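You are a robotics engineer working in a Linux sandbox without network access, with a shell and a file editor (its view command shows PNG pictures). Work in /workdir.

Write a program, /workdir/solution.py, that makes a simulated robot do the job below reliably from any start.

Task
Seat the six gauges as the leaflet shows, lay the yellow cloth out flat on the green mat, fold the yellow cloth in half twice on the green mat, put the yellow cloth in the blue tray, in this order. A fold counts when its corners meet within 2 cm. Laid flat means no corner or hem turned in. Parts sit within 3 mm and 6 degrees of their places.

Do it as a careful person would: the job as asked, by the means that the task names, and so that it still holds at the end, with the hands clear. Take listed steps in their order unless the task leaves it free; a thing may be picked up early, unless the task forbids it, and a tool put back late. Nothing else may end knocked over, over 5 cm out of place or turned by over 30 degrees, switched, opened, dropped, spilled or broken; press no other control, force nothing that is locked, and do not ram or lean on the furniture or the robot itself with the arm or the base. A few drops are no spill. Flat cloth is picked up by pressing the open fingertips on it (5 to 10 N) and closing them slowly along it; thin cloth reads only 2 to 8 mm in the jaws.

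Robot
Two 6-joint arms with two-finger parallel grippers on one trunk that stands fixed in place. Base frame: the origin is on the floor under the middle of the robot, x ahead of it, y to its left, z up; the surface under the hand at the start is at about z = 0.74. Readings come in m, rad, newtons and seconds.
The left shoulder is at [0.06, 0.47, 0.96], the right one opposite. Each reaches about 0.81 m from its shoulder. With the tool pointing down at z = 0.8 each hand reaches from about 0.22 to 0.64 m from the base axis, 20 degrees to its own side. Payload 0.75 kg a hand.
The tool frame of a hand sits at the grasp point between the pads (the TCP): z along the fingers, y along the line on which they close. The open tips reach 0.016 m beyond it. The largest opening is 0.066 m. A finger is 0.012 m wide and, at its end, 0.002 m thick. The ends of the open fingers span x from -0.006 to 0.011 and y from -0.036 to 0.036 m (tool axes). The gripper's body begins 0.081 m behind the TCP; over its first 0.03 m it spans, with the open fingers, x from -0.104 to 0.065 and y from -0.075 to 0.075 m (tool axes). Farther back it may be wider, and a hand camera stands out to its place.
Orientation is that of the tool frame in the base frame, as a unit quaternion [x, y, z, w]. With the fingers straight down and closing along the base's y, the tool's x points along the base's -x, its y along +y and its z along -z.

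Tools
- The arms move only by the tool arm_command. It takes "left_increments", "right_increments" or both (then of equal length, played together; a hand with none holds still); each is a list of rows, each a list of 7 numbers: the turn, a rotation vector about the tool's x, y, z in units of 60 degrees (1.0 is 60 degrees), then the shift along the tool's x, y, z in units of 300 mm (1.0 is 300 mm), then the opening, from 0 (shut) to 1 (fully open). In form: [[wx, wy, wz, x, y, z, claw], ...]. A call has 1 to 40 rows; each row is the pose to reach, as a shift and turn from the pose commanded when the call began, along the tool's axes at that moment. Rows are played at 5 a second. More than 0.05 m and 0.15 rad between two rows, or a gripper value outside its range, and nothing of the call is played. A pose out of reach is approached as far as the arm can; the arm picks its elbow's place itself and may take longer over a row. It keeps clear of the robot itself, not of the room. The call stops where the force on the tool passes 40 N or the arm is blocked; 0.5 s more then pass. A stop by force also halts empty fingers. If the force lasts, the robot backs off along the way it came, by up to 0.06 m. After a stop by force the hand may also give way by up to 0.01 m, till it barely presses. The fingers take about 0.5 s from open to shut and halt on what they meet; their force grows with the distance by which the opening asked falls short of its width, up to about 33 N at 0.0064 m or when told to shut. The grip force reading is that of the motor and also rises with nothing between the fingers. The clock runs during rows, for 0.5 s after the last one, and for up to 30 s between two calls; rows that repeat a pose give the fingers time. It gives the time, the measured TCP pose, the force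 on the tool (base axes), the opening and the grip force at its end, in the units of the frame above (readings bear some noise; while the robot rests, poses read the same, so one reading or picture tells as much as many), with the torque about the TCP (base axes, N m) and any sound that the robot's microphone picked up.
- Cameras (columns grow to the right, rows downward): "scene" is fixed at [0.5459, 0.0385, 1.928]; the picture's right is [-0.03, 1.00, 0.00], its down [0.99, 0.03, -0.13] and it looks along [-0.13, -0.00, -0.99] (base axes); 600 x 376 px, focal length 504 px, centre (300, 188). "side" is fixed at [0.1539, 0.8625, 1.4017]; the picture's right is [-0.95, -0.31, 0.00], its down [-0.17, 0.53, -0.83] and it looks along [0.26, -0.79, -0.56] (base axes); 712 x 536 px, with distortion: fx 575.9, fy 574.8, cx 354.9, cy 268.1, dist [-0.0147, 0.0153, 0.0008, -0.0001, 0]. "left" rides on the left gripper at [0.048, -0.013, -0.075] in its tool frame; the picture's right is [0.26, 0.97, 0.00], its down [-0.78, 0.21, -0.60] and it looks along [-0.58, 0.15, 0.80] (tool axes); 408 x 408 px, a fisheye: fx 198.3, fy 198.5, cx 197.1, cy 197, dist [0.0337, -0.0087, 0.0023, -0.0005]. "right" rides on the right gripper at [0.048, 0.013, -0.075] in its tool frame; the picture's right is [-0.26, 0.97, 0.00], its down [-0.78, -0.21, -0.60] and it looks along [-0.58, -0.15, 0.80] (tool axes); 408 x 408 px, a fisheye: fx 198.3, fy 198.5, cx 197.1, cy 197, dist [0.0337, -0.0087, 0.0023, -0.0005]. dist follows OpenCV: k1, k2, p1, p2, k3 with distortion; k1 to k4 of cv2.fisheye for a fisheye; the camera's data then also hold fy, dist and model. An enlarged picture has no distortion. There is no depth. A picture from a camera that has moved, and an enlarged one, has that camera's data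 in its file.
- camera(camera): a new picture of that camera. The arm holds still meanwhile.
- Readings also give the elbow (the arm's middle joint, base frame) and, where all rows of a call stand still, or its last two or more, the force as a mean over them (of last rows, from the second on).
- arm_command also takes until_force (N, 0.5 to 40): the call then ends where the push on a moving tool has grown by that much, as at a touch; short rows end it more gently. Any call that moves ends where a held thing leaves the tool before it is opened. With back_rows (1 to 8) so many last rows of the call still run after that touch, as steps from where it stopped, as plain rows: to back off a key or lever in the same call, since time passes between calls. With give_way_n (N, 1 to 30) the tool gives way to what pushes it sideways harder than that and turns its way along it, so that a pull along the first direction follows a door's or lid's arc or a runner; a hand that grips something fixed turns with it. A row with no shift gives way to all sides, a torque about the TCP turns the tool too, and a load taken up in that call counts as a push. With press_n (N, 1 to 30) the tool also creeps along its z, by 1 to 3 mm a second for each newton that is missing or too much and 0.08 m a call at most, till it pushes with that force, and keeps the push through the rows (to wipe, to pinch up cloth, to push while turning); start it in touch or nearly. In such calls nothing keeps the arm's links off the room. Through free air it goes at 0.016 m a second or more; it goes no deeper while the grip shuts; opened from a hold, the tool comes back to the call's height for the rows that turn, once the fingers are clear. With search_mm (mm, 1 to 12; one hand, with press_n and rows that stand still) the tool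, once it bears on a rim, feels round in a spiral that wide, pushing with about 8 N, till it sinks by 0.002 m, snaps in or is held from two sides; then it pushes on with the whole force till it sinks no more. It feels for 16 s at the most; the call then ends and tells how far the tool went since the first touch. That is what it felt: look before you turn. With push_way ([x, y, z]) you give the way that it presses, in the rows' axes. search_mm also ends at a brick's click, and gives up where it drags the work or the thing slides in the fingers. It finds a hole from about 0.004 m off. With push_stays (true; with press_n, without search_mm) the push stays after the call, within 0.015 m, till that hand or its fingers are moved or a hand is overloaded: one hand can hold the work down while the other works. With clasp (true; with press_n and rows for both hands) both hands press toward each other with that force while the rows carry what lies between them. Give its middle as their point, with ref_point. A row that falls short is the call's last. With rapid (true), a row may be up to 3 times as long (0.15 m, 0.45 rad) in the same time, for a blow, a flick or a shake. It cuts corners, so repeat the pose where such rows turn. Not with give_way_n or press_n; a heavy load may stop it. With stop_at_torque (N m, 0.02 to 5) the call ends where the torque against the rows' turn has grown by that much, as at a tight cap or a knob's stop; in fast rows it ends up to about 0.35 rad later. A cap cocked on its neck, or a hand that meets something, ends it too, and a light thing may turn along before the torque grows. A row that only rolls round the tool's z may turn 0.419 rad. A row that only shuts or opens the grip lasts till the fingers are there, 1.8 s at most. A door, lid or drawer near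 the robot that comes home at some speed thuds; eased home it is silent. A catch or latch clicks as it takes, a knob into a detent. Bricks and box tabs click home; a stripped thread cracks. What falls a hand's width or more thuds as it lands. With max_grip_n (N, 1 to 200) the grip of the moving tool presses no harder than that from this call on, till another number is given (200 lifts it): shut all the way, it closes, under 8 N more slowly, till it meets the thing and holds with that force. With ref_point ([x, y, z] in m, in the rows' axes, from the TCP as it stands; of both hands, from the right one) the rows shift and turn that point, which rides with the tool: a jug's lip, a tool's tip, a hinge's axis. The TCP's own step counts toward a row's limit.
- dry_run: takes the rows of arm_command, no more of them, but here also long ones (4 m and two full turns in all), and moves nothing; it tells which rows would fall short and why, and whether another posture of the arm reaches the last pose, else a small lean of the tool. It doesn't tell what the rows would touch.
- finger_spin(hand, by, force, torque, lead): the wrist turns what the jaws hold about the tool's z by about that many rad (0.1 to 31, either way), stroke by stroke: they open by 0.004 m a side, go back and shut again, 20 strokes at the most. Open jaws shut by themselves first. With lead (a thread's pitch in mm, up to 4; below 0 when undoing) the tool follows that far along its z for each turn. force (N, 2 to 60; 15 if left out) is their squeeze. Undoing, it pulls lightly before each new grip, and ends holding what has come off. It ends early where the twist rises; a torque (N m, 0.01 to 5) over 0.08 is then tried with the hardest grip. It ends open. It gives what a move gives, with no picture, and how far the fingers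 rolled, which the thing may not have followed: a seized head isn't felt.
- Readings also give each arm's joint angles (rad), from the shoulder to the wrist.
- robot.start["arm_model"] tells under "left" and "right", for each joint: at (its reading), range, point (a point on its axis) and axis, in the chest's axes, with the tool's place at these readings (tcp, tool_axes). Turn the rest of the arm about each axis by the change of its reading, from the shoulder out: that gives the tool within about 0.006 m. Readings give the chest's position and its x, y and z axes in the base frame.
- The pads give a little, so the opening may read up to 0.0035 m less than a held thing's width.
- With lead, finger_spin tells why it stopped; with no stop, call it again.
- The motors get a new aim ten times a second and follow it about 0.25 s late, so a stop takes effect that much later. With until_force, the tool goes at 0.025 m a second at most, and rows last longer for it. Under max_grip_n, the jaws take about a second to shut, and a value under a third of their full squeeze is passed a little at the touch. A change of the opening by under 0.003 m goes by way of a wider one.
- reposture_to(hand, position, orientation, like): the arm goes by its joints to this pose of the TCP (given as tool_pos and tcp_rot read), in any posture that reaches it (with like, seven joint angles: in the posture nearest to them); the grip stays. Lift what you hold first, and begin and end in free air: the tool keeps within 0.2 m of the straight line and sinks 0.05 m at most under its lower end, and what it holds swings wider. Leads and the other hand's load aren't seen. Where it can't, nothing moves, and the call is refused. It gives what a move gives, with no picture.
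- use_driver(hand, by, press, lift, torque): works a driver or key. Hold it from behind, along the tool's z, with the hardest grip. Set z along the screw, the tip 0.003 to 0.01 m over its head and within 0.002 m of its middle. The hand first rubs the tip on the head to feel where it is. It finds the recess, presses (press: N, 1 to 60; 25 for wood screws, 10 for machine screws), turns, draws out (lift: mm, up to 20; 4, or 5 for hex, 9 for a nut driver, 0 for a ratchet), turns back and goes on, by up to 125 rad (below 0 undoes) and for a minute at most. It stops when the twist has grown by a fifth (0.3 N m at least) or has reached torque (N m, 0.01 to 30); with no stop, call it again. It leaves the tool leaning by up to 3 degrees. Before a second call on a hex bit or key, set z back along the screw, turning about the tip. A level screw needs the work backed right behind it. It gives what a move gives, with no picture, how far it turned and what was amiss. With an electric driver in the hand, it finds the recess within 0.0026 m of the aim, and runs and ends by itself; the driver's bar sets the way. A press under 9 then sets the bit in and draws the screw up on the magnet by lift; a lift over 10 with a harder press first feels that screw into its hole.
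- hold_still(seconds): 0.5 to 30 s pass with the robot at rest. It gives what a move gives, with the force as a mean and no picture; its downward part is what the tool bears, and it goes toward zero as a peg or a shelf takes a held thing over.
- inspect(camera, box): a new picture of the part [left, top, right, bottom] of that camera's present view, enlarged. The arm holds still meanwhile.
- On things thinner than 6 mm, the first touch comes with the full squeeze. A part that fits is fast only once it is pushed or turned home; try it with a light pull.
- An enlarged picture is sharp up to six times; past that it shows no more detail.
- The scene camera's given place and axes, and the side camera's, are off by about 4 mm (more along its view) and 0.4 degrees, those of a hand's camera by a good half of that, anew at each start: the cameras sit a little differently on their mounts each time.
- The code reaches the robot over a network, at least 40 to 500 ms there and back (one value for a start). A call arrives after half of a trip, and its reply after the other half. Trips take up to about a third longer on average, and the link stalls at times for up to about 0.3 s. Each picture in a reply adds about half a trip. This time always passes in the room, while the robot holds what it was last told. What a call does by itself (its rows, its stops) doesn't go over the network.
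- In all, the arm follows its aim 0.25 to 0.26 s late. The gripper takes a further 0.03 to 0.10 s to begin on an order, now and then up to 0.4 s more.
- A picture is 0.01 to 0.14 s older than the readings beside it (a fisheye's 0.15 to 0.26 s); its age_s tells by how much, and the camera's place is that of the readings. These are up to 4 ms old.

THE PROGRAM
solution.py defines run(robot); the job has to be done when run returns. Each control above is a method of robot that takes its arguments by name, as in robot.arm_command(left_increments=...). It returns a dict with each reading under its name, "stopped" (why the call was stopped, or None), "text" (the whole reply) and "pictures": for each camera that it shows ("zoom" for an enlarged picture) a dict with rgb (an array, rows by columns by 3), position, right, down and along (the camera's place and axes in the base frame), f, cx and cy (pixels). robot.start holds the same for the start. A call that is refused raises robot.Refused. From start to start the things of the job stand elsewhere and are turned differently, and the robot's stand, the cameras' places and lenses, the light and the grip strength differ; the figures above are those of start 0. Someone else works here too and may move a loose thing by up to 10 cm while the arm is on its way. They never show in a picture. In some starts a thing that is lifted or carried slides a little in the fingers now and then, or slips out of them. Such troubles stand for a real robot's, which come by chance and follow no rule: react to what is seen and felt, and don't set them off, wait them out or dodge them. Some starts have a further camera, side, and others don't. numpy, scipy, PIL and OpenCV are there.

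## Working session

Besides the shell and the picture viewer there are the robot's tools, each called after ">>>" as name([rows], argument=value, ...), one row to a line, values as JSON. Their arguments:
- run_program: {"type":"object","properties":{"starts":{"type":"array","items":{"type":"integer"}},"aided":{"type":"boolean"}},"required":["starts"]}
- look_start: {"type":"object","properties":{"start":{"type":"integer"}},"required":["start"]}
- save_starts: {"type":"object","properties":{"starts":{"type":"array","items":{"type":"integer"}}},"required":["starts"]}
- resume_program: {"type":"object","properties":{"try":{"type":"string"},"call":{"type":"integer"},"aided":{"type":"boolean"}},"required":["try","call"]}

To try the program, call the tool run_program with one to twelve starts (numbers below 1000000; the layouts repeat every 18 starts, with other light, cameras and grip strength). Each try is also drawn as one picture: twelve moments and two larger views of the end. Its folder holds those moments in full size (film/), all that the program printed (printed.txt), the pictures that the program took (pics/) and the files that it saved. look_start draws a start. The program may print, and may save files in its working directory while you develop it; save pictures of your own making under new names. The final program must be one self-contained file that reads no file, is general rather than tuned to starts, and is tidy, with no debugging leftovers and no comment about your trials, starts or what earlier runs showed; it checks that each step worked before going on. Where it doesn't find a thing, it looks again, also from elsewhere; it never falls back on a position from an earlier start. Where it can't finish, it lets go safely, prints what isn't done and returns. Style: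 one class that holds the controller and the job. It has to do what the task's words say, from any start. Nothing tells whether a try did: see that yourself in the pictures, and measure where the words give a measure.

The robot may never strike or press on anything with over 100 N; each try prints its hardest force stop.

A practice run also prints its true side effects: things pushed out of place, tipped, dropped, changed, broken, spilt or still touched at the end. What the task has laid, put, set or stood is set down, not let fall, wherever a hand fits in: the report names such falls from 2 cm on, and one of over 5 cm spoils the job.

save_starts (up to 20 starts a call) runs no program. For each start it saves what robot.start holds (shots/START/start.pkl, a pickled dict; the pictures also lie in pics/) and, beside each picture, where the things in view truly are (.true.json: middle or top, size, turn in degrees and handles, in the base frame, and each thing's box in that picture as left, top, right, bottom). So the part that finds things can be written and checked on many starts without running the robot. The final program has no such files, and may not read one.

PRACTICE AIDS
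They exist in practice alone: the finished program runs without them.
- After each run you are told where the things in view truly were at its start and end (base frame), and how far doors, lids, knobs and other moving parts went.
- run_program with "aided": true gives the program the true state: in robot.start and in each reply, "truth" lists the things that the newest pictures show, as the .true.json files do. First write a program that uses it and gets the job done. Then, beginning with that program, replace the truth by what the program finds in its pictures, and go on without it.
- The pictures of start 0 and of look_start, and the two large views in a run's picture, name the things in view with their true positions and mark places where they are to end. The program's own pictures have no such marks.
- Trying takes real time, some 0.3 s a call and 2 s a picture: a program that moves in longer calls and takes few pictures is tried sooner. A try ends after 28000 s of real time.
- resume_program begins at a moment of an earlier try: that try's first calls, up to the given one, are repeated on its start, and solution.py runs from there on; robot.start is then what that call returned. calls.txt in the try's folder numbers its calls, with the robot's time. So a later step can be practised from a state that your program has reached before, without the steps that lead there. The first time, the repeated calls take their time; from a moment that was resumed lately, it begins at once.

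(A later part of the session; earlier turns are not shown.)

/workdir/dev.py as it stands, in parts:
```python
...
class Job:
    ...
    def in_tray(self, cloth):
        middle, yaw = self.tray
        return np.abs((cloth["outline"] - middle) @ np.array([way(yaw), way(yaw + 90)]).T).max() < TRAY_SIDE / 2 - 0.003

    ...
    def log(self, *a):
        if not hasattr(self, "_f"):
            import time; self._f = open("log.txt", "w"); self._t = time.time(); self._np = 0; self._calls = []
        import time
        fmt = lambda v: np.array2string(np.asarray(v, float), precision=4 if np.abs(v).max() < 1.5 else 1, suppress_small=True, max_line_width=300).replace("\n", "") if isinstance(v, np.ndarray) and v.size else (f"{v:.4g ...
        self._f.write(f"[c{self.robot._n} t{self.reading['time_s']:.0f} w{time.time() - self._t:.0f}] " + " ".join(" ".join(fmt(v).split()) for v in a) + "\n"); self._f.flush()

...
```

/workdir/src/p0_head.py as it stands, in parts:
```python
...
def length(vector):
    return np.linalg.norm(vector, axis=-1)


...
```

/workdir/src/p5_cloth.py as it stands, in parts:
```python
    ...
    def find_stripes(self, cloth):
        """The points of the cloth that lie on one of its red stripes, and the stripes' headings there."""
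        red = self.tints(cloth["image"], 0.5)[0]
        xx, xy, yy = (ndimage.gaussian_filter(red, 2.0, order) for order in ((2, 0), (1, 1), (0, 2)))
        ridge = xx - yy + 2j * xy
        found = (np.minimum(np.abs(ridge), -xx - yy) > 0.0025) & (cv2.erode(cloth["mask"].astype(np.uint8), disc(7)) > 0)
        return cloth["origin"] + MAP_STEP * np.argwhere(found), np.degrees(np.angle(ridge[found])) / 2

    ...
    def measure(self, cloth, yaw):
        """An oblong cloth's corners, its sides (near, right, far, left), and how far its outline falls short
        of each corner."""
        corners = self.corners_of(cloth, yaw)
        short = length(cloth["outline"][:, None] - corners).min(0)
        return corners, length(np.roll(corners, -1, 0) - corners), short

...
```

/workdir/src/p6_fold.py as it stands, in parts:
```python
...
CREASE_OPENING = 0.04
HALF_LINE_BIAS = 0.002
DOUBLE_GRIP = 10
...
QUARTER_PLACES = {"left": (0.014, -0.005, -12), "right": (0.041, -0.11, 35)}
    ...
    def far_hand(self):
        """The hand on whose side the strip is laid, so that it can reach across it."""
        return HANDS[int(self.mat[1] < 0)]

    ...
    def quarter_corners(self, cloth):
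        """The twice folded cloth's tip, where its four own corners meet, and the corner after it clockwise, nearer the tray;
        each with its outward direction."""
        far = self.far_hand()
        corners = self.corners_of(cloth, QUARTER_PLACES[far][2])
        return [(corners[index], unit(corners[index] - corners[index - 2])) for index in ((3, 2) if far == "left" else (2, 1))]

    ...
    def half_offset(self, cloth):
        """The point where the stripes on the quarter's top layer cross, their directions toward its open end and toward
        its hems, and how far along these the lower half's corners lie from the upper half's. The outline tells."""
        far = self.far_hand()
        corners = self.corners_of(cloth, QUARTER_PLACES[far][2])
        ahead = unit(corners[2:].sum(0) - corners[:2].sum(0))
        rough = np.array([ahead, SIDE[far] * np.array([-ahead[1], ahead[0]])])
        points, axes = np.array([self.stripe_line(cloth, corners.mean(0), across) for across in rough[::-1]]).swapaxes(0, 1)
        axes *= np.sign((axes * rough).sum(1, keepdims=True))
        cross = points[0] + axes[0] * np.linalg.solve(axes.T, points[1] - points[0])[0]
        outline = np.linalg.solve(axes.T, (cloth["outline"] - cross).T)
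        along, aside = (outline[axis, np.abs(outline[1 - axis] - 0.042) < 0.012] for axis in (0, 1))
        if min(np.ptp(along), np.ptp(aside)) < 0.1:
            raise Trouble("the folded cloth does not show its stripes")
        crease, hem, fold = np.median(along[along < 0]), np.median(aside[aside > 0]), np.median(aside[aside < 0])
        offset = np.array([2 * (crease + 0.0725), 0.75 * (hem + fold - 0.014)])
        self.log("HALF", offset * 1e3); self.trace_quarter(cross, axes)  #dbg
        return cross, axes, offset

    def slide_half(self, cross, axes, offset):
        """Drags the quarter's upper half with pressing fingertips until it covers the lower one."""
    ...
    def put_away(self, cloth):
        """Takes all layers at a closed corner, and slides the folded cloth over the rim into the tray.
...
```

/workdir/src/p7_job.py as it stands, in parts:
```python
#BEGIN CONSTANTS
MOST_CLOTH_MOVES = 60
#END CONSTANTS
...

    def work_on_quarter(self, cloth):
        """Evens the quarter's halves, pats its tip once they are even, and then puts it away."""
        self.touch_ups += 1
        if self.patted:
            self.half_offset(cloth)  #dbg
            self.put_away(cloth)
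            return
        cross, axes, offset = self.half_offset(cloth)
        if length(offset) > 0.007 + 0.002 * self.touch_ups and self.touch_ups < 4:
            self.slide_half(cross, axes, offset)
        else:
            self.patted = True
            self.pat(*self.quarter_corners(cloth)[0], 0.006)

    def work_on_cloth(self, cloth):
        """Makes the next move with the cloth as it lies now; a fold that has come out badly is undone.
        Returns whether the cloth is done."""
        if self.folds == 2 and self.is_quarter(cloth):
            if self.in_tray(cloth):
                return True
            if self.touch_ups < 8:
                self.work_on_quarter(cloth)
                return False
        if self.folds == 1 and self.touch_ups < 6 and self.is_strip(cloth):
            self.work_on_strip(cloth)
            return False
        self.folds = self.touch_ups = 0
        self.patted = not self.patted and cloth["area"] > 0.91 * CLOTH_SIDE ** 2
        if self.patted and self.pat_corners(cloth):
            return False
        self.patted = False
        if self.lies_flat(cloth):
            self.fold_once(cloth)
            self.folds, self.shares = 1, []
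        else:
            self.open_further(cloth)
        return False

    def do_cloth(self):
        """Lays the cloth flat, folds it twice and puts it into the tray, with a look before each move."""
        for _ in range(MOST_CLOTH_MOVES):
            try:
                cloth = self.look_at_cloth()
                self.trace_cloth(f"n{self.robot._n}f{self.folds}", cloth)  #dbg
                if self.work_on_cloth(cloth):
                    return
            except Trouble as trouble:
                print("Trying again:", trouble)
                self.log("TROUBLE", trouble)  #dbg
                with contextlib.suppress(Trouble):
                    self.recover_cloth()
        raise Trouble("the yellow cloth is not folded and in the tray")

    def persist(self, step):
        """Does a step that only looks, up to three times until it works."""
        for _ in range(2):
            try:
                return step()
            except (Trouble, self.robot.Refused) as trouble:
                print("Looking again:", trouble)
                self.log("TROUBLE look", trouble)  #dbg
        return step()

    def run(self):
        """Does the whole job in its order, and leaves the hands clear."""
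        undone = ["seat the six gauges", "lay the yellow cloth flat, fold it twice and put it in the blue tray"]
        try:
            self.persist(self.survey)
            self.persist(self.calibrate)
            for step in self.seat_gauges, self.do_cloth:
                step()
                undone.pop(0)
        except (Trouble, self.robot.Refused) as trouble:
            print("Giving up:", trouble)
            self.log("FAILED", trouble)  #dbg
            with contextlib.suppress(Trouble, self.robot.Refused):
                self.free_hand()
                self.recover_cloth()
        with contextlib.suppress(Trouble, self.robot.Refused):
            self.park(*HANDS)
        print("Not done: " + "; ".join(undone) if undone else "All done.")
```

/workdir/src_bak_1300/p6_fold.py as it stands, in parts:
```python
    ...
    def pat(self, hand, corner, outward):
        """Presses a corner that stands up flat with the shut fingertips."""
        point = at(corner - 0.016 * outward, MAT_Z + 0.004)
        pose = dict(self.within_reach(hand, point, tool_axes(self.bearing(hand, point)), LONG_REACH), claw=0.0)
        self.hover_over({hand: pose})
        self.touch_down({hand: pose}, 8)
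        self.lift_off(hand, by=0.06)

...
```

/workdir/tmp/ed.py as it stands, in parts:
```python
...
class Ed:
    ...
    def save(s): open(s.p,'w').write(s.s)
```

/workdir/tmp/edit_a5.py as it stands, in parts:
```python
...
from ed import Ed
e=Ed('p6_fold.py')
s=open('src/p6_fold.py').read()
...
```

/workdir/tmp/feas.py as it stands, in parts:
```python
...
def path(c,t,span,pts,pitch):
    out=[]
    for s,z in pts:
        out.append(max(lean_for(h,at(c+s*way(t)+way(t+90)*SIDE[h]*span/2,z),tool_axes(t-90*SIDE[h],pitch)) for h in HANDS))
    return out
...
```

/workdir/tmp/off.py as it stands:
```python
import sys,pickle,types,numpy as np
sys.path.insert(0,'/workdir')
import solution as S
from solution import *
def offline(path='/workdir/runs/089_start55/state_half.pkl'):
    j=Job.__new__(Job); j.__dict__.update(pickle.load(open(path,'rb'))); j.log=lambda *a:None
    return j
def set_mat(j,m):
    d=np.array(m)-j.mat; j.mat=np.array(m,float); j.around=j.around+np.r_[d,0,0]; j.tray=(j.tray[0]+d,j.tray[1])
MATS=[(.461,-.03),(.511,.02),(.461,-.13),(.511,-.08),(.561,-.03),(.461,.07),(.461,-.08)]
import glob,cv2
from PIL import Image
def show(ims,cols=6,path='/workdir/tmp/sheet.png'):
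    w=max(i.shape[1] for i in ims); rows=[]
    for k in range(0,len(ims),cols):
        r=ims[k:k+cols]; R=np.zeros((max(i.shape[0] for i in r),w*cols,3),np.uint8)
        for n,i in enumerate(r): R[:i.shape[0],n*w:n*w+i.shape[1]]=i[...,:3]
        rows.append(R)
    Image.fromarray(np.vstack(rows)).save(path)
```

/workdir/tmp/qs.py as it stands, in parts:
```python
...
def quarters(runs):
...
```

```bash
cd /workdir; cat > tmp/edit1.py <<'E'
import sys; sys.path.insert(0,'tmp'); from ed import Ed
e=Ed('p6_fold.py')
e.sub('HALF_LINE_BIAS = 0.002','HALF_LINE_BIAS = 0.005')
e.sub('0.75 * (hem + fold - 0.014)','0.75 * (hem + fold - 0.006)')
e.save()
e=Ed('p7_job.py')
e.sub('MOST_CLOTH_MOVES = 60','MOST_CLOTH_MOVES = 90')
e.rep('work_on_quarter','''    def work_on_quarter(self, cloth):
        """Evens the quarter's halves, pats its tip once they are even, and then puts it away. Returns False, without
        a move, if its layers lie too far apart for that; the limits widen a little each time that they have."""
        self.touch_ups += 1
        if self.patted:
            self.half_offset(cloth)  #dbg
            self.put_away(cloth)
            return True
        cross, axes, offset = self.half_offset(cloth)
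        strays = np.abs(np.linalg.solve(axes.T, (self.find_stripes(cloth)[0] - cross).T)).min(0) > 0.008
        short = self.measure(cloth, QUARTER_PLACES[self.far_hand()][2])[2]
        misfit = max(length(offset) / (0.021 - 0.002 * self.touch_ups), short.max() / 0.016, strays.mean() / (0.25 + 0.05 * self.touch_ups))
        self.log("NEAT?", misfit, length(offset) * 1e3, short.max() * 1e3, strays.mean())  #dbg
        if misfit > 1 + 0.12 * self.refolds:
            self.refolds += 1
            return False
        if length(offset) > 0.007 + 0.002 * self.touch_ups and self.touch_ups < 4:
            self.slide_half(cross, axes, offset)
        else:
            self.patted = True
            self.pat(*self.quarter_corners(cloth)[0], 0.006)
        return True
''')
e.sub('''            if self.touch_ups < 8:
                self.work_on_quarter(cloth)
                return False
''','''            if self.touch_ups < 8 and self.work_on_quarter(cloth):
                return False
''')
e.save()
E
python3 tmp/edit1.py; cat src/init.txt; cat src/p0_head.py src/p1_arm.py
```

```text
        self.scene_pose = self.mat = self.mat_yaw = self.mat_mask = self.map = self.tiles = None
        self.stand = self.overhead = self.outlines = self.held = None
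        self.places, self.toppled, self.seated, self.missed = {}, {}, [], []
        self.tray = self.around = None
        self.tried, self.shares = [], []
        self.drawn_in = self.slipped = self.patted = False
        self.folds = self.touch_ups = 0
        self.stripe_bias = np.zeros(2)
"""Seats six gauges in their stand, then spreads, folds and stows the yellow cloth.

The overhead camera makes a map of the bench. Each hand finds its true pose by matching its own
camera against that map, which also calibrates the arm. All places below are in the map's frame.
"""
import contextlib
import itertools
from collections import namedtuple

import cv2
import numpy as np
from scipy import ndimage, optimize
from scipy.spatial.transform import Rotation

HANDS = ("left", "right")
SIDE = {"left": 1.0, "right": -1.0}
UP = np.array([0.0, 0.0, 1.0])

TABLE_Z = 0.74
MAT_Z = 0.743
MAT_SIZE = np.array([0.38, 0.40])
MAT_COLOUR = np.array([85.0, 130.0, 104.0])
MAP_ORIGIN = np.array([0.15, -0.80])
MAP_SHAPE = (750, 1650)
MAP_STEP = 0.001

MAX_OPENING = 0.066
TIP_LENGTH = 0.016
TIP_CORNER = 0.008
TIPS = np.array([0.002, 0.0, TIP_LENGTH])
WRIST_LENGTH = 0.2
FULL_REACH = 0.582
#CONSTANTS


class Trouble(Exception):
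    """A step did not work out."""


def turn(vector):
    """Rotation matrix of a rotation vector."""
    return cv2.Rodrigues(np.asarray(vector, float))[0]


def turn_of(matrix):
    """Rotation vector of a rotation matrix."""
    return Rotation.from_matrix(matrix).as_rotvec()


def tool_axes(yaw, pitch=0.0):
    """Tool pointing down, its fingers leaning by pitch toward the heading yaw (degrees)."""
    return turn(UP * np.radians(yaw)) @ turn([0, -np.radians(pitch), 0]) @ np.diag([-1.0, 1.0, -1.0])


def unit(vector):
    vector = np.asarray(vector, float)
    return vector / (np.linalg.norm(vector, axis=-1, keepdims=True) + 1e-12)


def length(vector):
    return np.linalg.norm(vector, axis=-1)


def heading(vector):
    return float(np.degrees(np.arctan2(vector[1], vector[0])))


def way(degrees):
    return np.array([np.cos(np.radians(degrees)), np.sin(np.radians(degrees))])


def wrap(degrees, period=360.0):
    return (degrees + period / 2) % period - period / 2


def at(xy, z):
    """Points in the plane, raised to the height z."""
    xy = np.asarray(xy, float)[..., :2]
    return np.concatenate([xy, np.broadcast_to(z, xy.shape[:-1])[..., None]], -1)


def disc(radius):
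    return cv2.getStructuringElement(cv2.MORPH_ELLIPSE, (2 * radius + 1, 2 * radius + 1))


def blur(image, sigma):
    return cv2.GaussianBlur(image, (0, 0), sigma)


def largest_blob(mask):
    count, labels, stats, _ = cv2.connectedComponentsWithStats(mask.astype(np.uint8))
    return labels == 1 + stats[1:, 4].argmax() if count > 1 else np.zeros(mask.shape, bool)


def outline_of(mask):
    """The longest outer contour of a mask, as (row, column) points."""
    contours = cv2.findContours(mask.astype(np.uint8), cv2.RETR_EXTERNAL, cv2.CHAIN_APPROX_NONE)[0]
    return max(contours, key=len)[:, 0, ::-1].astype(float)


class Job:
    """The controller of the two arms and the job that they do."""

    # ---------------------------------------------------------------- arms

    def __init__(self, robot):
        self.robot = robot
        self.reading = robot.start
        self.chain, self.aim, self.goal, self.claw = {}, {}, {}, {}
        self.joints, self.slide, self.offset = {}, {}, {}
        self.error, self.doubt, self.mount = {}, {}, {}
        self.gain, self.frames = {}, {}
        chest = np.array(robot.start["chest position"])
        used = [0, 1, 3, 4, 5, 6]
        for hand in HANDS:
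            model = robot.start["arm_model"][hand]
            chain = self.chain[hand] = {
                "at": np.array(model["at"])[used], "range": np.array(model["range"])[used],
                "point": np.array(model["point"])[used] + chest, "axis": unit(np.array(model["axis"])[used]),
                "tcp": np.array(model["tcp"]) + chest,
                "axes": turn(turn_of(np.array(model["tool_axes"]).T))}
            self.aim[hand] = self.goal[hand] = chain["tcp"], chain["axes"]
            self.claw[hand] = min(1.0, self.opening(hand) / MAX_OPENING)
            self.joints[hand] = chain["at"].copy()
            self.slide[hand], self.offset[hand] = np.zeros(6), np.zeros(3)
            self.error[hand] = np.zeros(18)
            self.doubt[hand] = np.diag(np.r_[0.02, 0.01, 0.015, 0.06, 0.025, 0.05, 0.012, 0.02, 0.02,
                                             [0.002] * 3, [0.006, 0.006, 0.03], [0.008, 0.008, 0.003]] ** 2)
            picture = self.wrap_picture(robot.start["pictures"][hand], hand)
            self.mount[hand] = {"shift": np.zeros(3), "turn": picture["axes"] @ chain["axes"],
                                "place": (picture["place"] - chain["tcp"]) @ chain["axes"]}
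        #INIT

    def opening(self, hand):
        return self.reading[hand + "_gripper_width"]

    def forward(self, hand, joints):
        """Tool pose and Jacobian of the arm as its motors know it."""
        chain = self.chain[hand]
        rotation, shift, axes, points = np.eye(3), np.zeros(3), [], []
        for axis, point, angle in zip(chain["axis"], chain["point"], joints - chain["at"]):
            axes.append(rotation @ axis)
            points.append(rotation @ point + shift)
            step = turn(axis * angle)
            shift = shift + rotation @ (point - step @ point)
            rotation = rotation @ step
        place, axes = rotation @ chain["tcp"] + shift, np.array(axes)
        return place, rotation @ chain["axes"], np.vstack([np.cross(axes, place - np.array(points)).T, axes.T])

    def true_forward(self, hand, joints):
        """The same, corrected by the calibration: joint offsets, sag, tool offset and base offset."""
        error = self.error[hand]
        bent = joints + error[:6]
        bent[[1, 2, 4]] -= error[6:9] * self.forward(hand, joints)[2][2, [1, 2, 4]]
        place, axes, jacobian = self.forward(hand, bent)
        return place + axes @ error[9:12] + error[15:], axes @ turn(error[12:15]), jacobian

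    def inverse(self, hand, place, axes, joints, true=True):
        joints = joints.copy()
        for _ in range(40):
            now, now_axes, jacobian = (self.true_forward if true else self.forward)(hand, joints)
            miss = np.r_[place - now, turn_of(axes @ now_axes.T)]
            if np.abs(miss).max() < 3e-5:
                return joints
            step = np.linalg.solve(jacobian.T @ jacobian + 1e-6 * np.eye(6), jacobian.T @ miss)
            joints += step / max(1.0, np.abs(step).max() / 0.3)
        raise Trouble(f"the {hand} hand cannot reach {np.round(place, 2)}")

    def read_joints(self, hand):
        """Joint angles, refined by the finer reading of the tool's pose."""
        rough = np.array(self.reading[hand + "_joint angles"])[[0, 1, 3, 4, 5, 6]]
        place, axes, jacobian = self.forward(hand, rough)
        miss = np.array(self.reading[hand + "_tool_pos"]) - place
        return rough + jacobian[:3].T @ np.linalg.solve(jacobian[:3] @ jacobian[:3].T + 1e-3 * np.eye(3), miss)

    def pose(self, hand):
        """Where the tool truly is."""
        return self.true_forward(hand, self.read_joints(hand))[:2]

    def learn_pose(self, hand, joints, place, axes, noise):
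        """Kalman update of the calibration from one measured tool pose."""
        now, now_axes, jacobian = self.true_forward(hand, joints)
        effect = np.zeros((6, 18))
        effect[:, :6] = jacobian
        effect[:, 6:9] = -jacobian[:, [1, 2, 4]] * jacobian[2, [1, 2, 4]]
        effect[:3, 9:12] = effect[3:, 12:15] = now_axes
        effect[:3, 15:] = np.eye(3)
        doubt = self.doubt[hand] + effect.T @ effect * 1e-7
        gain = doubt @ effect.T @ np.linalg.inv(effect @ doubt @ effect.T + noise)
        self.error[hand] = self.error[hand] + gain @ np.r_[place - now, turn_of(axes @ now_axes.T)]
        self.doubt[hand] = (np.eye(18) - gain @ effect) @ doubt

    def lag(self, hand, joints, slide):
        """How far each motor's aim must lead its joint to overcome weight and friction."""
        lever = -self.forward(hand, joints)[2][2]
        middle = np.array([2, 12 - 42 * lever[1], -9 + 20 * lever[2], -11, 1 - 45 * lever[4], 5])
        width = np.array([2.5, 4 + 27 * lever[1], 7.5, 0, 3.5, 2.5])
        return (middle + width * slide) * 1e-3

    def stretch(self, hand, place, axes):
        """Distance from shoulder to wrist, and the wrist's bend (below 0 if upward), at a tool pose."""
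        wrist = place - WRIST_LENGTH * axes[:, 2] - self.chain[hand]["point"][1]
        distance = length(wrist)
        slope = np.arcsin(wrist[2] / distance) - np.arccos(min(1.0, distance / 0.606))
        forearm = np.r_[np.cos(slope) * unit(wrist[:2]), np.sin(slope)]
        under = np.r_[np.sin(slope) * unit(wrist[:2]), -np.cos(slope)]
        return distance, np.copysign(np.arccos(np.clip(forearm @ axes[:, 2], -1, 1)), under @ axes[:, 2])

    def bearing(self, hand, place):
        return heading(np.asarray(place)[:2] - self.chain[hand]["point"][1][:2])

    def least_pitch(self, hand, place, yaw, limit=0.555, most=80):
        """The smallest lean with which a place is in easy reach, or None."""
        for pitch in range(most + 1):
            distance, bend = self.stretch(hand, place, tool_axes(yaw, pitch))
            if distance < limit and 0.4 < bend < 2.0:
                return pitch
        return None

    def easy_axes(self, hand, place, yaw=None, pitch=0):
        """A comfortable tool orientation for a place."""
        yaw = self.bearing(hand, place) if yaw is None else yaw
        least = self.least_pitch(hand, place, yaw)
        least = 45 if least is None else least
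        while pitch > least and self.stretch(hand, place, tool_axes(yaw, pitch))[1] < 0.4:
            pitch -= 2
        return tool_axes(yaw, max(pitch, least))

    def plan(self, routes, pace):
        """Cuts the hands' waypoints into equally many true poses, all within reach, with their openings."""
        paths = {hand: [] for hand in routes}
        now = {hand: (*self.goal[hand], self.claw[hand]) for hand in routes}
        for points in zip(*routes.values()):
            ends, rows = {}, 1
            for hand, point in zip(routes, points):
                place, axes, claw = now[hand]
                ends[hand] = (np.asarray(point.get("to", place), float) + point.get("by", 0.0),
                              point.get("axes", axes), point.get("claw", claw))
                rows = max(rows, point.get("rows", 1), length(ends[hand][0] - place) / pace,
                           length(turn_of(axes.T @ ends[hand][1])) / min(0.13, 8 * pace))
            for hand in routes:
                (place, axes, claw), end = now[hand], ends[hand]
                spin = turn_of(axes.T @ end[1])
                for part in np.linspace(0, 1, int(np.ceil(rows - 1e-6)) + 1)[1:]:
                    between, turned = place + part * (end[0] - place), axes @ turn(part * spin)
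                    wrist = between - WRIST_LENGTH * turned[:, 2] - self.chain[hand]["point"][1]
                    excess = length(wrist[:2]) - np.sqrt(max(0.0, FULL_REACH ** 2 - wrist[2] ** 2))
                    between[:2] -= max(0.0, excess) * unit(wrist[:2])
                    paths[hand].append((between, turned, claw + part * (end[2] - claw)))
            now = ends
        return paths

    def move(self, pace=0.035, rest=1, options=None, **routes):
        """Moves one or both hands through waypoints. A waypoint may give a place (to), a shift (by),
        an orientation (axes), an opening (claw) and a least number of rows."""
        routes = {hand: route if isinstance(route, list) else [route] for hand, route in routes.items()}
        paths, aims, ends = self.plan(routes, pace), {}, {}
        for hand, path in paths.items():
            joints, slide = self.joints[hand], self.slide[hand]
            aims[hand] = [(*self.aim[hand], self.claw[hand])]
            for place, axes, claw in path:
                before, joints = joints, self.inverse(hand, place - self.offset[hand], axes, joints)
                if abs(joints[3]) > max(2.3, abs(before[3])):
                    raise Trouble(f"the {hand} wrist would have to flip")
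                slide = np.clip(slide + (joints - before) / 0.002, -1, 1)
                aims[hand].append((*self.forward(hand, joints + self.lag(hand, joints, slide))[:2], claw))
            ends[hand] = joints, slide, path[-1][:2]
        for hand in paths:
            self.joints[hand], self.slide[hand], self.goal[hand] = ends[hand]
        self.play(aims, rest, options or {})

    def play(self, aims, rest, options):
        """Sends motor aims as rows; it is trouble if they are stopped or end far from the goal."""
        rows = {hand: [] for hand in aims}
        for pairs in zip(*(zip(aim, aim[1:]) for aim in aims.values())):
            spins = [turn_of(start[1].T @ end[1]) for start, end in pairs]
            count = max(max(length(end[0] - start[0]) / 0.048, length(spin) / 0.145, 1.0)
                        for (start, end), spin in zip(pairs, spins))
            for hand, (start, end), spin in zip(aims, pairs, spins):
                for part in np.linspace(0, 1, int(np.ceil(count)) + 1)[1:]:
                    rows[hand].append((start[0] + part * (end[0] - start[0]), start[1] @ turn(part * spin),
                                       start[2] + part * (end[2] - start[2])))
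        rows = {hand: path + path[-1:] * rest for hand, path in rows.items()}
        for first in range(0, len(next(iter(rows.values()))), 40):
            call = {}
            for hand, path in rows.items():
                place, axes = self.aim[hand]
                call[hand + "_increments"] = [
                    np.r_[turn_of(axes.T @ row[1]) / (np.pi / 3), (row[0] - place) @ axes / 0.3,
                          np.clip(row[2], 0, 1)].tolist() for row in path[first:first + 40]]
            self.reading = self.robot.arm_command(**call, **options)
            for hand, path in rows.items():
                last = path[first:first + 40][-1]
                self.aim[hand], self.claw[hand] = last[:2], last[2]
            self.trace_call(rows, options)  #dbg
            if self.reading["stopped"] or "out of reach" in self.reading["text"]:
                short = max(length(self.pose(hand)[0] - self.goal[hand][0]) for hand in rows)
                for hand in rows:
                    self.resume(hand, exact=bool(self.reading["stopped"]))
                if self.reading["stopped"] or short > 0.025:
                    raise Trouble(self.reading["stopped"] or "a pose is out of reach")
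                return

    def resume(self, hand, exact):
        """Takes up the pose at which a call has left a hand."""
        joints = self.joints[hand] = self.read_joints(hand)
        self.goal[hand], self.offset[hand] = self.pose(hand), np.zeros(3)
        self.aim[hand] = self.forward(hand, joints + (0 if exact else self.lag(hand, joints, 0)))[:2]
        if self.claw[hand] > 0:
            self.claw[hand] = min(1.0, self.opening(hand) / MAX_OPENING)

    def trim(self, hand, point=np.zeros(3), share=1.0):
        """Makes later moves allow for how far a point of the tool rests from where it was sent."""
        (place, axes), (sent, sent_axes, _) = self.pose(hand), self.true_forward(hand, self.joints[hand])
        self.offset[hand] = self.offset[hand] + share * (place - sent + (axes - sent_axes) @ point - self.offset[hand])

    def regain_posture(self, hand, place, axes):
        """Goes by the joints to a pose in free air, in the arm's usual posture."""
        joints = self.chain[hand]["at"]
        for part in np.linspace(0, 1, 9)[1:]:
            start, start_axes = self.chain[hand]["tcp"], self.chain[hand]["axes"]
            joints = self.inverse(hand, start + part * (place - start), start_axes @ turn(part * turn_of(start_axes.T @ axes)), joints)
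        aim = self.forward(hand, joints + self.lag(hand, joints, 0))[:2]
        self.reading = self.robot.reposture_to(hand=hand, position=aim[0].tolist(), like=np.insert(joints, 2, 0).tolist(),
                                               orientation=Rotation.from_matrix(aim[1]).as_quat().tolist())
        self.aim[hand], self.goal[hand], self.joints[hand], self.offset[hand] = aim, (place, axes), joints, np.zeros(3)

    def park(self, *hands):
        """Raises the hands and draws them back out of the overhead camera's view."""
        routes = {}
        for hand in hands:
            place, axes = self.goal[hand]
            raised = at(place, max(place[2], 0.92))
            if self.stretch(hand, raised, axes)[0] > 0.575:
                raised[:2] -= 0.03 * way(self.bearing(hand, place))
            between = np.array([min(place[0], 0.3), 0.25 * SIDE[hand], 1.04])
            routes[hand] = [{"to": raised}, {"to": between, "axes": self.easy_axes(hand, between)},
                            {"to": np.array([0.15, 0.22 * SIDE[hand], 1.06]), "axes": tool_axes(-70 * SIDE[hand])}]
            if length(place - routes[hand][2]["to"]) < 0.02:
                del routes[hand]
        try:
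            if routes:
                self.move(pace=0.045, rest=0, **routes)
        except Trouble:
            for hand, (_, between, parked) in routes.items():
                self.regain_posture(hand, between["to"], between["axes"])
                self.move(pace=0.045, rest=0, **{hand: parked})
```

```bash
cd /workdir; cat src/p2_see.py src/p3_room.py | grep -v '#dbg'
```

```text
    # ---------------------------------------------------------------- cameras

    def wrap_picture(self, raw, camera):
        """A picture with its colours balanced and its camera's data in one place."""
        axes = turn(turn_of(np.array([raw["right"], raw["down"], raw["along"]])))
        rgb = np.clip(raw["rgb"] * self.gain.get(camera, 1.0), 0, 255).astype(np.uint8)
        return {"rgb": rgb, "place": np.array(raw["position"], float), "axes": axes,
                "f": np.array([raw["f"], raw.get("fy", raw["f"])]), "centre": np.array([raw["cx"], raw["cy"]]) - 0.5,
                "fisheye": np.array(raw["dist"]) if raw.get("model") == "fisheye" else None}

    @staticmethod
    def project(picture, points):
        local = (np.asarray(points) - picture["place"]) @ picture["axes"].T
        if picture["fisheye"] is None:
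            flat = local[..., :2] / np.maximum(local[..., 2:], 1e-3)
        else:
            angle = np.arctan2(length(local[..., :2]), local[..., 2])
            flat = unit(local[..., :2]) * (angle * np.polyval([*picture["fisheye"][::-1], 1], angle ** 2))[..., None]
        return flat * picture["f"] + picture["centre"]

    @staticmethod
    def rays(picture, pixels):
        """Unit rays through pixels, in the camera's own axes."""
        flat = (np.asarray(pixels, float) - picture["centre"]) / picture["f"]
        if picture["fisheye"] is None:
            return unit(at(flat, 1.0))
        radius = angle = length(flat)
        for _ in range(4):
            angle = radius / np.polyval([*picture["fisheye"][::-1], 1], angle ** 2)
        return at(unit(flat) * np.sin(angle)[..., None], np.cos(angle))

    def on_plane(self, picture, pixels, z):
        rays = self.rays(picture, pixels) @ picture["axes"]
        return picture["place"] + rays * ((z - picture["place"][2]) / np.minimum(rays[..., 2], -1e-3))[..., None]

    def sample(self, picture, points, image=None):
        """What a picture shows at a grid of points, and which of them it shows."""
        image = picture["rgb"] if image is None else image
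        pixels = self.project(picture, points).astype(np.float32)
        seen = ((pixels > 0.5) & (pixels < np.array(image.shape[1::-1]) - 1.5)).all(-1)
        if picture["fisheye"] is not None:
            seen &= length(pixels - picture["centre"]) < 215
        return cv2.remap(image, pixels, None, cv2.INTER_LINEAR, borderMode=cv2.BORDER_REPLICATE), seen

    @staticmethod
    def plane(corner, shape, z, step=MAP_STEP):
        """A level grid of points: rows run along x, columns along y."""
        return at(np.asarray(corner)[:2] + step * np.moveaxis(np.indices(shape), 0, -1), z)

    def take(self, camera, points=None):
        """A new picture; with points, an enlarged one that shows them. Its pose is the best one known."""
        if points is None:
            picture = self.frames[camera] = self.wrap_picture(self.robot.camera(camera=camera)["pictures"][camera], camera)
        else:
            frame = self.frames[camera]
            if camera in HANDS:
                frame = dict(frame, **self.camera_pose(camera, *self.pose(camera)))
            size = np.array(frame["rgb"].shape[1::-1])
            pixels = self.project(frame, np.reshape(points, (-1, 3)))
            low = np.clip(pixels.min(0), 0, size - 24)
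            picture = self.enlarge(camera, low, np.clip(pixels.max(0), low + 24, size))
        if camera in HANDS:
            picture["joints"] = self.picture_joints(camera, picture)
            picture.update(self.camera_pose(camera, *self.true_forward(camera, picture["joints"])[:2]))
        elif self.scene_pose:
            picture.update(self.scene_pose)
        return picture

    def enlarge(self, camera, low, high):
        reply = self.robot.inspect(camera=camera, box=[*map(float, low), *map(float, high)])
        return self.wrap_picture(reply["pictures"]["zoom"], camera)

    def picture_joints(self, hand, picture):
        """The joint readings that belong to a hand camera's stated pose."""
        axes = picture["axes"].T @ self.mount[hand]["turn"]
        place = picture["place"] - axes @ self.mount[hand]["place"]
        return self.inverse(hand, place, axes, self.read_joints(hand), true=False)

    def camera_pose(self, hand, place, axes):
        mount = self.mount[hand]
        return {"place": place + axes @ (mount["place"] + mount["shift"]), "axes": mount["turn"] @ axes.T}

    def tool_pose(self, hand, picture):
        mount = self.mount[hand]
        axes = picture["axes"].T @ mount["turn"]
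        return picture["place"] - axes @ (mount["place"] + mount["shift"]), axes

    # ---------------------------------------------------------------- colours

    @staticmethod
    def tints(rgb, sigma=0.8):
        """Redness, yellowness and lightness as logarithms, so that shade leaves the first two alone."""
        log = np.log(blur(rgb, sigma).astype(np.float32) + 6)
        return log[..., 0] - log[..., 1], log[..., 1] - log[..., 2], log[..., 1]

    def is_mat(self, rgb):
        red, yellow, light = self.tints(rgb)
        return (red < -0.2) & (yellow > 0.04) & (yellow < 0.5) & (light > 3.3)

    def is_wood(self, rgb):
        red, yellow, light = self.tints(rgb)
        return (red > 0.07) & (red < 0.33) & (yellow > 0.14) & (yellow < 0.62) & (light > 4.3)

    def is_bench(self, rgb, margin):
        bare = cv2.morphologyEx((self.is_mat(rgb) | self.is_wood(rgb)).astype(np.uint8), cv2.MORPH_CLOSE, disc(margin + 1))
        return cv2.erode(cv2.morphologyEx(bare, cv2.MORPH_OPEN, disc(margin + 2)), disc(margin))

    def balance(self, camera):
        """Sets a camera's colour gains so that the mat has its known colour."""
        self.gain.pop(camera, None)
        picture = self.take(camera)
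        mat = cv2.erode(largest_blob(self.is_mat(picture["rgb"])).astype(np.uint8), disc(3)) > 0
        if mat.sum() < 500:
            raise Trouble(f"the {camera} camera does not show the green mat")
        self.gain[camera] = MAT_COLOUR / np.median(picture["rgb"][mat], axis=0)
        picture["rgb"] = np.clip(picture["rgb"] * self.gain[camera], 0, 255).astype(np.uint8)
        return picture

    # ---------------------------------------------------------------- the map of the bench

    def mosaic(self, pictures, points):
        image = np.zeros((*points.shape[:2], 3), np.uint8)
        for picture in pictures:
            part, seen = self.sample(picture, points)
            image[seen] = part[seen]
        return image

    def take_tiles(self, low, high):
        """Enlarged overhead pictures that cover a part of the bench at about the map's fineness."""
        frame = self.frames["scene"]
        full = np.array(frame["rgb"].shape[1::-1])
        size = full / min(6.0, (frame["place"][2] - TABLE_Z) / frame["f"][0] / MAP_STEP)
        shape = np.ceil((np.asarray(high) - low) / 0.02).astype(int) + 1
        pixels = self.project(frame, self.plane(low, shape, TABLE_Z, 0.02)).reshape(-1, 2)
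        pixels = pixels[((pixels > 0) & (pixels < full)).all(1)]
        tiles = []
        while len(pixels) > 3:
            top = pixels[:, 1].min() - 2
            corner = np.array([pixels[pixels[:, 1] < top + size[1] - 2, 0].min() - 2, top])
            corner = np.clip(corner, 0, full - size)
            tiles.append(dict(self.enlarge("scene", corner, corner + size), **self.scene_pose))
            pixels = pixels[~((pixels >= corner) & (pixels <= corner + size)).all(1)]
        return tiles

    def find_mat(self, pictures):
        """The mat's middle and turn, and points on its edges with the side that each belongs to."""
        points = self.plane(MAP_ORIGIN, MAP_SHAPE, MAT_Z)
        image = self.mosaic(pictures, points)
        mask = largest_blob(cv2.morphologyEx(self.is_mat(image).astype(np.uint8), cv2.MORPH_OPEN, disc(4)))
        if mask.sum() * MAP_STEP ** 2 < 0.05:
            raise Trouble("the green mat is not in view")
        middle, _, angle = cv2.minAreaRect(outline_of(mask).astype(np.float32))
        middle, angle = MAP_ORIGIN + np.array(middle) * MAP_STEP, wrap(angle, 90)
        colour = blur(image.astype(np.float32), 0.7)
        excess = colour[..., 0] - colour[..., 1]
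        offsets, edges = np.arange(-14, 14.1, 0.25) * 1e-3, []
        for side in range(4):
            out, along = way(angle + 90 * side), way(angle + 90 * side + 90)
            for slide in np.linspace(-0.17, 0.17, 35):
                line = middle + slide * along + (MAT_SIZE[side % 2] / 2 + offsets[:, None]) * out
                values = ndimage.map_coordinates(excess, ((line - MAP_ORIGIN) / MAP_STEP).T, order=1)
                inner, outer = values[:12].mean(), values[-12:].mean()
                if inner < -20 and outer > 15:
                    edges.append((side, line[np.argmax(values > (inner + outer) / 2)]))
        return middle, angle, edges

    def survey(self):
        """Maps the bench; the mat's known size corrects the overhead camera's pose."""
        self.park(*HANDS)
        frame = self.balance("scene")
        self.scene_pose = {"place": frame["place"], "axes": frame["axes"]}
        middle = self.find_mat([frame])[0]
        tiles = self.take_tiles(middle + [-0.23, -0.52], middle + [0.21, 0.62])
        middle, angle, edges = self.find_mat([frame] + tiles)
        sides = np.array([side for side, _ in edges])
        pixels = self.project(frame, at([point for _, point in edges], MAT_Z))

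        def posed(change):
            return {"place": frame["place"] + change[:3], "axes": frame["axes"] @ turn(change[3:6])}

        def misses(change):
            points = self.on_plane(dict(frame, **posed(change)), pixels, MAT_Z)[:, :2] - middle - change[6:8]
            gaps = (points * way(angle + change[8] + 90 * sides).T).sum(1) - MAT_SIZE[sides % 2] / 2
            return np.r_[gaps / 0.001, change[:6] / [0.004, 0.004, 0.012, 0.007, 0.007, 0.007]]

        change = optimize.least_squares(misses, np.zeros(9), loss="soft_l1", x_scale=0.01).x
        self.scene_pose = posed(change)
        self.mat, self.mat_yaw = middle + change[6:8], angle + change[8]
        for picture in [frame] + tiles:
            picture.update(self.scene_pose)
        grid = self.plane(MAP_ORIGIN, MAP_SHAPE, TABLE_Z)
        self.mat_mask = self.on_mat(grid).astype(np.uint8)
        grid[..., 2] += (MAT_Z - TABLE_Z) * cv2.dilate(self.mat_mask, disc(3))
        self.tiles = [frame] + tiles
        image = self.mosaic(self.tiles, grid)
        image = np.dstack([image, 255 * self.is_bench(image, 3)]).astype(np.uint8)
        self.map = [image, blur(image, 1.5), blur(image, 4)]

    def on_mat(self, points, margin=0.0):
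        local = (np.asarray(points)[..., :2] - self.mat) @ np.array([way(self.mat_yaw), way(self.mat_yaw + 90)]).T
        return (np.abs(local) < MAT_SIZE / 2 - margin).all(-1)

    def ground(self, point):
        return MAT_Z if self.on_mat(point) else TABLE_Z

    # ---------------------------------------------------------------- where a hand truly is

    def map_view(self, place, axes, rays, pixel_angle):
        """The map as a camera would see it, which pixels show bare bench, and their distances."""
        world = rays @ axes.astype(np.float32)
        sink = np.minimum(world[..., 2], -0.02)

        def hit(z):
            distance = ((z - place[2]) / sink).astype(np.float32)
            cell = (place[:2] - MAP_ORIGIN).astype(np.float32) + distance[..., None] * world[..., :2]
            return distance, np.ascontiguousarray(cell[..., ::-1] / np.float32(MAP_STEP))

        (near, near_cell), (far, far_cell) = hit(MAT_Z), hit(TABLE_Z)
        raised = (cv2.remap(self.mat_mask, near_cell, None, cv2.INTER_NEAREST)
                  | cv2.remap(self.mat_mask, far_cell, None, cv2.INTER_NEAREST)) > 0
        distance, cell = np.where(raised, near, far), np.where(raised[..., None], near_cell, far_cell)
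        footprint = distance * pixel_angle / np.sqrt(-sink) / MAP_STEP
        image = cv2.remap(self.map[0], cell, None, cv2.INTER_LINEAR)
        for least, level in zip((2.5, 7), self.map[1:]):
            image = np.where((footprint > least)[..., None], cv2.remap(level, cell, None, cv2.INTER_LINEAR), image)
        return image[..., :3], (image[..., 3] > 200) & (sink < -0.15), distance

    @staticmethod
    def texture(rgb, mask, fine, coarse):
        """Band-passed lightness and redness of a picture's masked part, with even contrast."""
        log = np.log(rgb.astype(np.float32) + 8)
        layers = np.dstack([log[..., 0] + log[..., 1], 2 * (log[..., 0] - log[..., 1])]) * mask[..., None]
        weights = [blur(mask, sigma)[..., None] + 1e-4 for sigma in (fine, coarse)]
        layers = blur(layers, fine) / weights[0] - blur(layers, coarse) / weights[1]
        return layers / np.sqrt(blur((layers ** 2).sum(-1) * mask, coarse)[..., None] / weights[1] + 0.03 ** 2)

    def match_map(self, picture, rough):
        """Aligns a hand camera's picture with the map: its pose, the likeness and the pose's covariance."""
        place, axes = picture["place"], picture["axes"]
        bench = 255 * self.is_bench(picture["rgb"], 2)
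        prior = np.diag(1 / np.repeat([0.02, 0.08] if rough else [0.003, 0.012], 3) ** 2)
        levels = [(4, 3, 12, 6), (4, 1.2, 5, 5)] * rough + [(2, 1.5, 6, 2), (2, 1, 4, 3), (1, 1, 4, 3)]
        for step, fine, coarse, rounds in levels:
            size = (picture["rgb"].shape[1] // step, picture["rgb"].shape[0] // step)
            pixels = np.moveaxis(np.indices(size[::-1]), 0, -1)[..., ::-1] * step + (step - 1) / 2
            rays = self.rays(picture, pixels).astype(np.float32)
            image = cv2.resize(picture["rgb"], size, interpolation=cv2.INTER_AREA)
            bare = cv2.resize(bench, size, interpolation=cv2.INTER_AREA) > 200
            slopes = [slope / (slope ** 2).sum(-1, keepdims=True) for slope in np.gradient(rays, axis=(0, 1))]
            for _ in range(rounds):
                view, known, distance = self.map_view(place, axes, rays, step / picture["f"][0])
                mask = (known & bare).astype(np.float32)
                seen, mapped = self.texture(image, mask, fine, coarse), self.texture(view, mask, fine, coarse)
                used = cv2.erode(mask, disc(1)) > 0
                if used.sum() * step ** 2 < 3000:
                    return picture["place"], picture["axes"], 0.0, None
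                edges = np.gradient((seen + mapped) / 2, axis=(0, 1))
                pull = sum(edge[used][..., None] * slope[used][:, None] for edge, slope in zip(edges, slopes))
                effect = np.concatenate([pull / distance[used][:, None, None], np.cross(rays[used][:, None], pull)], -1)
                effect, miss = effect.reshape(-1, 6), (seen - mapped)[used].ravel()
                both, one, other = (blur((a * b).sum(-1) * mask, coarse)[used]
                                    for a, b in ((seen, mapped), (seen, seen), (mapped, mapped)))
                trust = 0.1 + np.clip(both / np.sqrt(one * other + 1e-6), 0, 1) ** 2 if step < 4 else 1 + 0 * both
                weighted = effect.T * (np.repeat(trust, 2) / (1 + miss ** 2) / (30 * fine ** 2))
                information = weighted @ effect + prior
                drift = np.r_[axes @ (place - picture["place"]), turn_of(picture["axes"] @ axes.T)]
                change = np.linalg.solve(information, weighted @ miss - prior @ drift)
                place, axes = place + change[:3] @ axes, turn(-change[3:]) @ axes
        likeness = (seen * mapped)[used].sum() / np.sqrt((seen ** 2)[used].sum() * (mapped ** 2)[used].sum())
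        return place, axes, likeness, np.linalg.inv(information)

    def locate(self, hand, picture=None, rough=False):
        """A hand camera's picture with its measured pose; the measurement also calibrates the arm."""
        picture = picture or self.take(hand)
        place, axes, likeness, covariance = self.match_map(picture, rough)
        picture["located"] = bool(likeness > (0.5 if rough else 0.3))
        if picture["located"]:
            picture.update(place=place, axes=axes)
            tool = self.tool_pose(hand, picture)
            carry = np.kron(np.eye(2), axes.T)
            carry[:3, 3:] = np.cross(axes, tool[0] - place).T
            noise = carry @ covariance @ carry.T + np.diag(np.repeat([0.0006, 0.002], 3) ** 2)
            for _ in range(1 + rough):
                self.learn_pose(hand, picture["joints"], *tool, noise * (1 + rough))
        return picture

    def find_fingertips(self, hand, picture):
        """Corrects the hand camera's place on the gripper by where it sees the open fingers' tips."""
        place, axes = self.tool_pose(hand, picture)
        tips = np.array([[TIP_CORNER, side * self.opening(hand) / 2, TIP_LENGTH - 0.001] for side in (-1, 1)])
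        light = picture["rgb"].max(-1).astype(np.float32)
        found = []
        for tip in tips:
            guess, ahead = self.project(picture, place + (tip + [[0, 0, 0], [0.005, -0.1 * tip[1], 0]]) @ axes.T)
            pixels = guess + np.moveaxis(np.indices((145, 145)), 0, -1) * 0.25 - 18
            values = cv2.remap(light, pixels.astype(np.float32), None, cv2.INTER_CUBIC)
            dark, bright = np.percentile(values, [8, 70])
            if bright < dark + 40:
                return
            finger = pixels[largest_blob(values < (dark + bright) / 2)]
            found.append(finger[np.argmax(finger @ unit(ahead - guess))])

        def misses(shift):
            moved = dict(picture, place=place + axes @ (self.mount[hand]["place"] + shift))
            return np.r_[(self.project(moved, place + tips @ axes.T) - found).ravel(), shift / 0.004]

        fit = optimize.least_squares(misses, np.zeros(3), x_scale=0.001)
        if np.abs(fit.fun[:4]).max() < 2.5 and length(fit.x) < 0.012:
            self.mount[hand]["shift"] = fit.x

    def calibrate(self):
        """Looks at the bench from several poses with both hands to learn their errors."""
        views = [(-0.1, 0.14, 0.99, 0, 0), (-0.12, 0.3, 0.93, 25, 0), (0.04, 0.25, 0.94, -10, 25), (-0.1, 0.17, 0.92, -25, 15)]
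        located = dict.fromkeys(HANDS, 0)
        for x, y, z, yaw, pitch in views:
            routes = {}
            for hand in HANDS:
                place = at(self.mat + [x, y * SIDE[hand]], z)
                axes = self.easy_axes(hand, place, self.bearing(hand, place) + yaw * SIDE[hand], pitch)
                routes[hand] = {"to": place, "axes": axes, "claw": 1.0}
            self.move(pace=0.045, rest=2, **routes)
            for hand in HANDS:
                picture = None
                if hand not in self.gain:
                    picture = self.balance(hand)
                    self.find_fingertips(hand, picture)
                located[hand] += self.locate(hand, picture, rough=located[hand] < 3)["located"]
        if min(located.values()) < 2:
            raise Trouble("the hands cannot find their place over the bench")

    # ---------------------------------------------------------------- keeping clear

    @staticmethod
    def gripper_shape(opening):
        """Points on the gripper's outside, in tool axes."""
        def block(x, y, z, counts):
            return list(itertools.product(*(np.linspace(*span, count) for span, count in zip((x, y, z), counts))))

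        points = (block((-0.035, 0.035), (-0.075, 0.075), (-0.072, -0.105), (5, 9, 2))
                  + block((0.03, 0.062), (-0.025, 0.025), (-0.066, -0.09), (3, 4, 2))
                  + block((-0.11, -0.03), (-0.025, 0.025), (-0.095, -0.14), (5, 3, 2))
                  + block((-0.035, 0.035), (-0.035, 0.035), (-0.12, -0.22), (3, 3, 4)))
        for z in np.linspace(TIP_LENGTH, -0.065, 9):
            flare = min(1.0, (TIP_LENGTH - z) / 0.061)
            for side in (-1, 1):
                points += block((-0.005 - 0.018 * flare, 0.009 + 0.018 * flare),
                                (side * opening / 2, side * (opening / 2 + 0.003 + 0.027 * flare)), (z, z), (4, 3, 1))
        return np.array(points)

    def clearance(self, place, axes, opening, posts):
        """The least gap between the gripper and upright posts, each given as (x, y, radius, top)."""
        points, posts = place + self.gripper_shape(opening) @ axes.T, np.reshape(posts, (-1, 4))
        posts = posts[length(posts[:, :2] - place[:2]) < 0.25]
        points = points[points[:, 2] < posts[:, 3].max(initial=0) + 0.03]
        beside = length(points[:, None, :2] - posts[:, :2]) - posts[:, 2]
        above = points[:, 2:] - posts[:, 3]
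        return np.where((beside > 0) & (above > 0), np.hypot(beside, above), np.maximum(beside, above)).min(initial=0.03)

    @staticmethod
    def clears_trunk(place, axes):
        return length((place - WRIST_LENGTH * axes[:, 2])[:2]) > 0.25

    def hand_gap(self, poses):
        """The least gap between the two grippers at these poses."""
        one, other = (place + self.gripper_shape(0.05)[::2] @ axes.T for place, axes in poses)
        return length(one[:, None] - other).min()

    @staticmethod
    def tips_to(point, axes, **more):
        """A waypoint that brings the fingertips, rather than the grasp point, to a point."""
        return {"to": np.asarray(point) - axes @ TIPS, "axes": axes, **more}

    def tips(self, hand):
        place, axes = self.goal[hand]
        return place + axes @ TIPS

    def reach_over(self, hand, place, axes, claw):
        """Brings a hand down to a pose from above."""
        now, now_axes = self.goal[hand]
        route = [{"to": at(now, max(now[2], 0.88)), "claw": claw}] if now[2] < 0.88 and length((place - now)[:2]) > 0.05 else []
        if length((place - now)[:2]) > 0.05:
            route.append({"to": at(place, max(place[2], 0.89)), "axes": axes, "claw": claw})
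        self.move(**{hand: route + [{"to": place, "axes": axes, "claw": claw}]})
```

```bash
cd /workdir; cat > tmp/edit1.py <<'E'
import sys; sys.path.insert(0,'tmp'); from ed import Ed
s=open('src/init.txt').read()
s=s.replace("self.folds = self.touch_ups = 0","self.folds = self.touch_ups = self.refolds = 0")
s+="        self.mishaps = Trouble, robot.Refused, np.linalg.LinAlgError\n"
open('src/init.txt','w').write(s)
s=open('src/p7_job.py').read()
s=s.replace("except (Trouble, self.robot.Refused) as trouble","except self.mishaps as trouble").replace("contextlib.suppress(Trouble, self.robot.Refused)","contextlib.suppress(*self.mishaps)")
s=s.replace("except Trouble as trouble","except self.mishaps as trouble").replace("contextlib.suppress(Trouble)","contextlib.suppress(*self.mishaps)")
open('src/p7_job.py','w').write(s)
E
python3 tmp/edit1.py; grep -n "except\|suppress" src/p4_gauges.py src/p7_job.py; cat exp/e67.py; cat go.sh bs.sh
```

```text
src/p4_gauges.py:444:        with contextlib.suppress(Trouble):
src/p4_gauges.py:517:            with contextlib.suppress(Trouble):
src/p4_gauges.py:531:            except Trouble as trouble:
src/p4_gauges.py:559:                except (Trouble, self.robot.Refused) as trouble:
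src/p4_gauges.py:563:                    with contextlib.suppress(Trouble):
src/p7_job.py:89:            except self.mishaps as trouble:
src/p7_job.py:92:                with contextlib.suppress(*self.mishaps):
src/p7_job.py:101:            except self.mishaps as trouble:
src/p7_job.py:115:        except self.mishaps as trouble:
src/p7_job.py:118:            with contextlib.suppress(*self.mishaps):
src/p7_job.py:121:        with contextlib.suppress(*self.mishaps):
import time
class Dev(Job):
    cap=1700
    def true_gap(self):
        k=np.array(self.truth("yellow cloth")["own_corners"]); return round(length(k[:,None]-k).max()*1e3),round(length(k[:,None,:2]-k[:,:2]).max()*1e3)
    def look_at_cloth(self):
        if time.time()-self._t>self.cap and self.folds==0: self.log('OUT OF TIME'); raise TimeoutError
        self.pics=self.folds>0
        return Job.look_at_cloth(self)
    def is_quarter(self,cloth):
        ok=Job.is_quarter(self,cloth)
        if self.truth("yellow cloth"): self.log('TRUEGAP',self.touch_ups,ok,self.in_tray(cloth),*self.true_gap())
        return ok
    def fold_once(self,cloth):
        self.pics=True; self.log('FOLD1'); Job.fold_once(self,cloth)
    def fold_again(self,cloth):
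        if self.truth("yellow cloth"): self.k0=np.array(self.truth("yellow cloth")['own_corners'])
        Job.fold_again(self,cloth)
    def do_cloth(self):
        self.log('GAUGES DONE',len(self.seated)); self.save_state('seated'); Job.do_cloth(self); self.log('ALL DONE')
def run(robot):
    j=Dev(Spy(robot)); j.log('go')
    with contextlib.suppress(TimeoutError): j.run()
#!/bin/bash
cd /workdir; cat exp/common.py exp/$1.py > tmp/e.py; python3 build.py tmp/e.py; python3 -m py_compile solution.py
#!/bin/bash
# batch summary: bs.sh RUNNUMBER
for d in runs/$1_*; do echo "== $d $(tail -2 $d/printed.txt | grep -i error | cut -c1-200)"; grep -E "GAUGES|TROUBLE|FOLD1|TRUEGAP|ALL DONE|FAILED|OUT OF" $d/log.txt | sed -E 's/\[c([0-9]+) t[0-9]+ w([0-9]+)\]/\1\/\2/' | cut -c1-90 | tr '\n' ';'; echo; echo "  areas: $(grep ' CLOTH ' $d/log.txt | sed -E 's/.*f([0-9]) area ([0-9.]{1,4}).*/\2/' | tr '\n' ' ')"; done
```

```bash
cd /workdir; sed -i 's/except (Trouble, self.robot.Refused) as trouble/except self.mishaps as trouble/; 563s/suppress(Trouble)/suppress(*self.mishaps)/' src/p4_gauges.py; sed 's/cap=1700/cap=2100/' exp/e67.py > exp/e68.py; ./go.sh e68; python3 - <<'E'
import sys; sys.path.insert(0,'/workdir/tmp')
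from off import *
from qs import quarters
for name,j,c,k,gap in quarters([157]):
    if j.in_tray(c) or j.patted: continue
    j.refolds=0; j.trace_quarter=lambda *a:None; act=[]
    j.slide_half=lambda *a:act.append('slide'); j.pat=lambda *a:act.append('pat')
    t=j.touch_ups; print(name[9:],t,round(gap*1e3),j.work_on_quarter(c),act,end=' | ')
E
```

```text
84c640 0 37 False [] | 84c649 1 32 False [] | 84c658 2 27 True ['slide'] | 86c465 0 14 False [] | 87c356 0 21 True ['pat'] | 87c365 1 18 True ['pat'] | 89c718 0 31 False [] | 89c727 1 25 False [] | 90c412 0 23 True ['slide'] | 90c421 1 17 True ['pat'] | 91c620 0 18 True ['pat'] | 91c629 1 16 True ['pat'] | 92c333 0 25 True ['pat'] | 93c275 0 14 True ['pat'] | 93c284 1 19 True ['pat'] | 94c411 0 34 False [] | 94c420 1 43 False [] | 95c533 0 43 False [] | 95c542 1 39 False [] | 95c551 2 30 False [] | 
```

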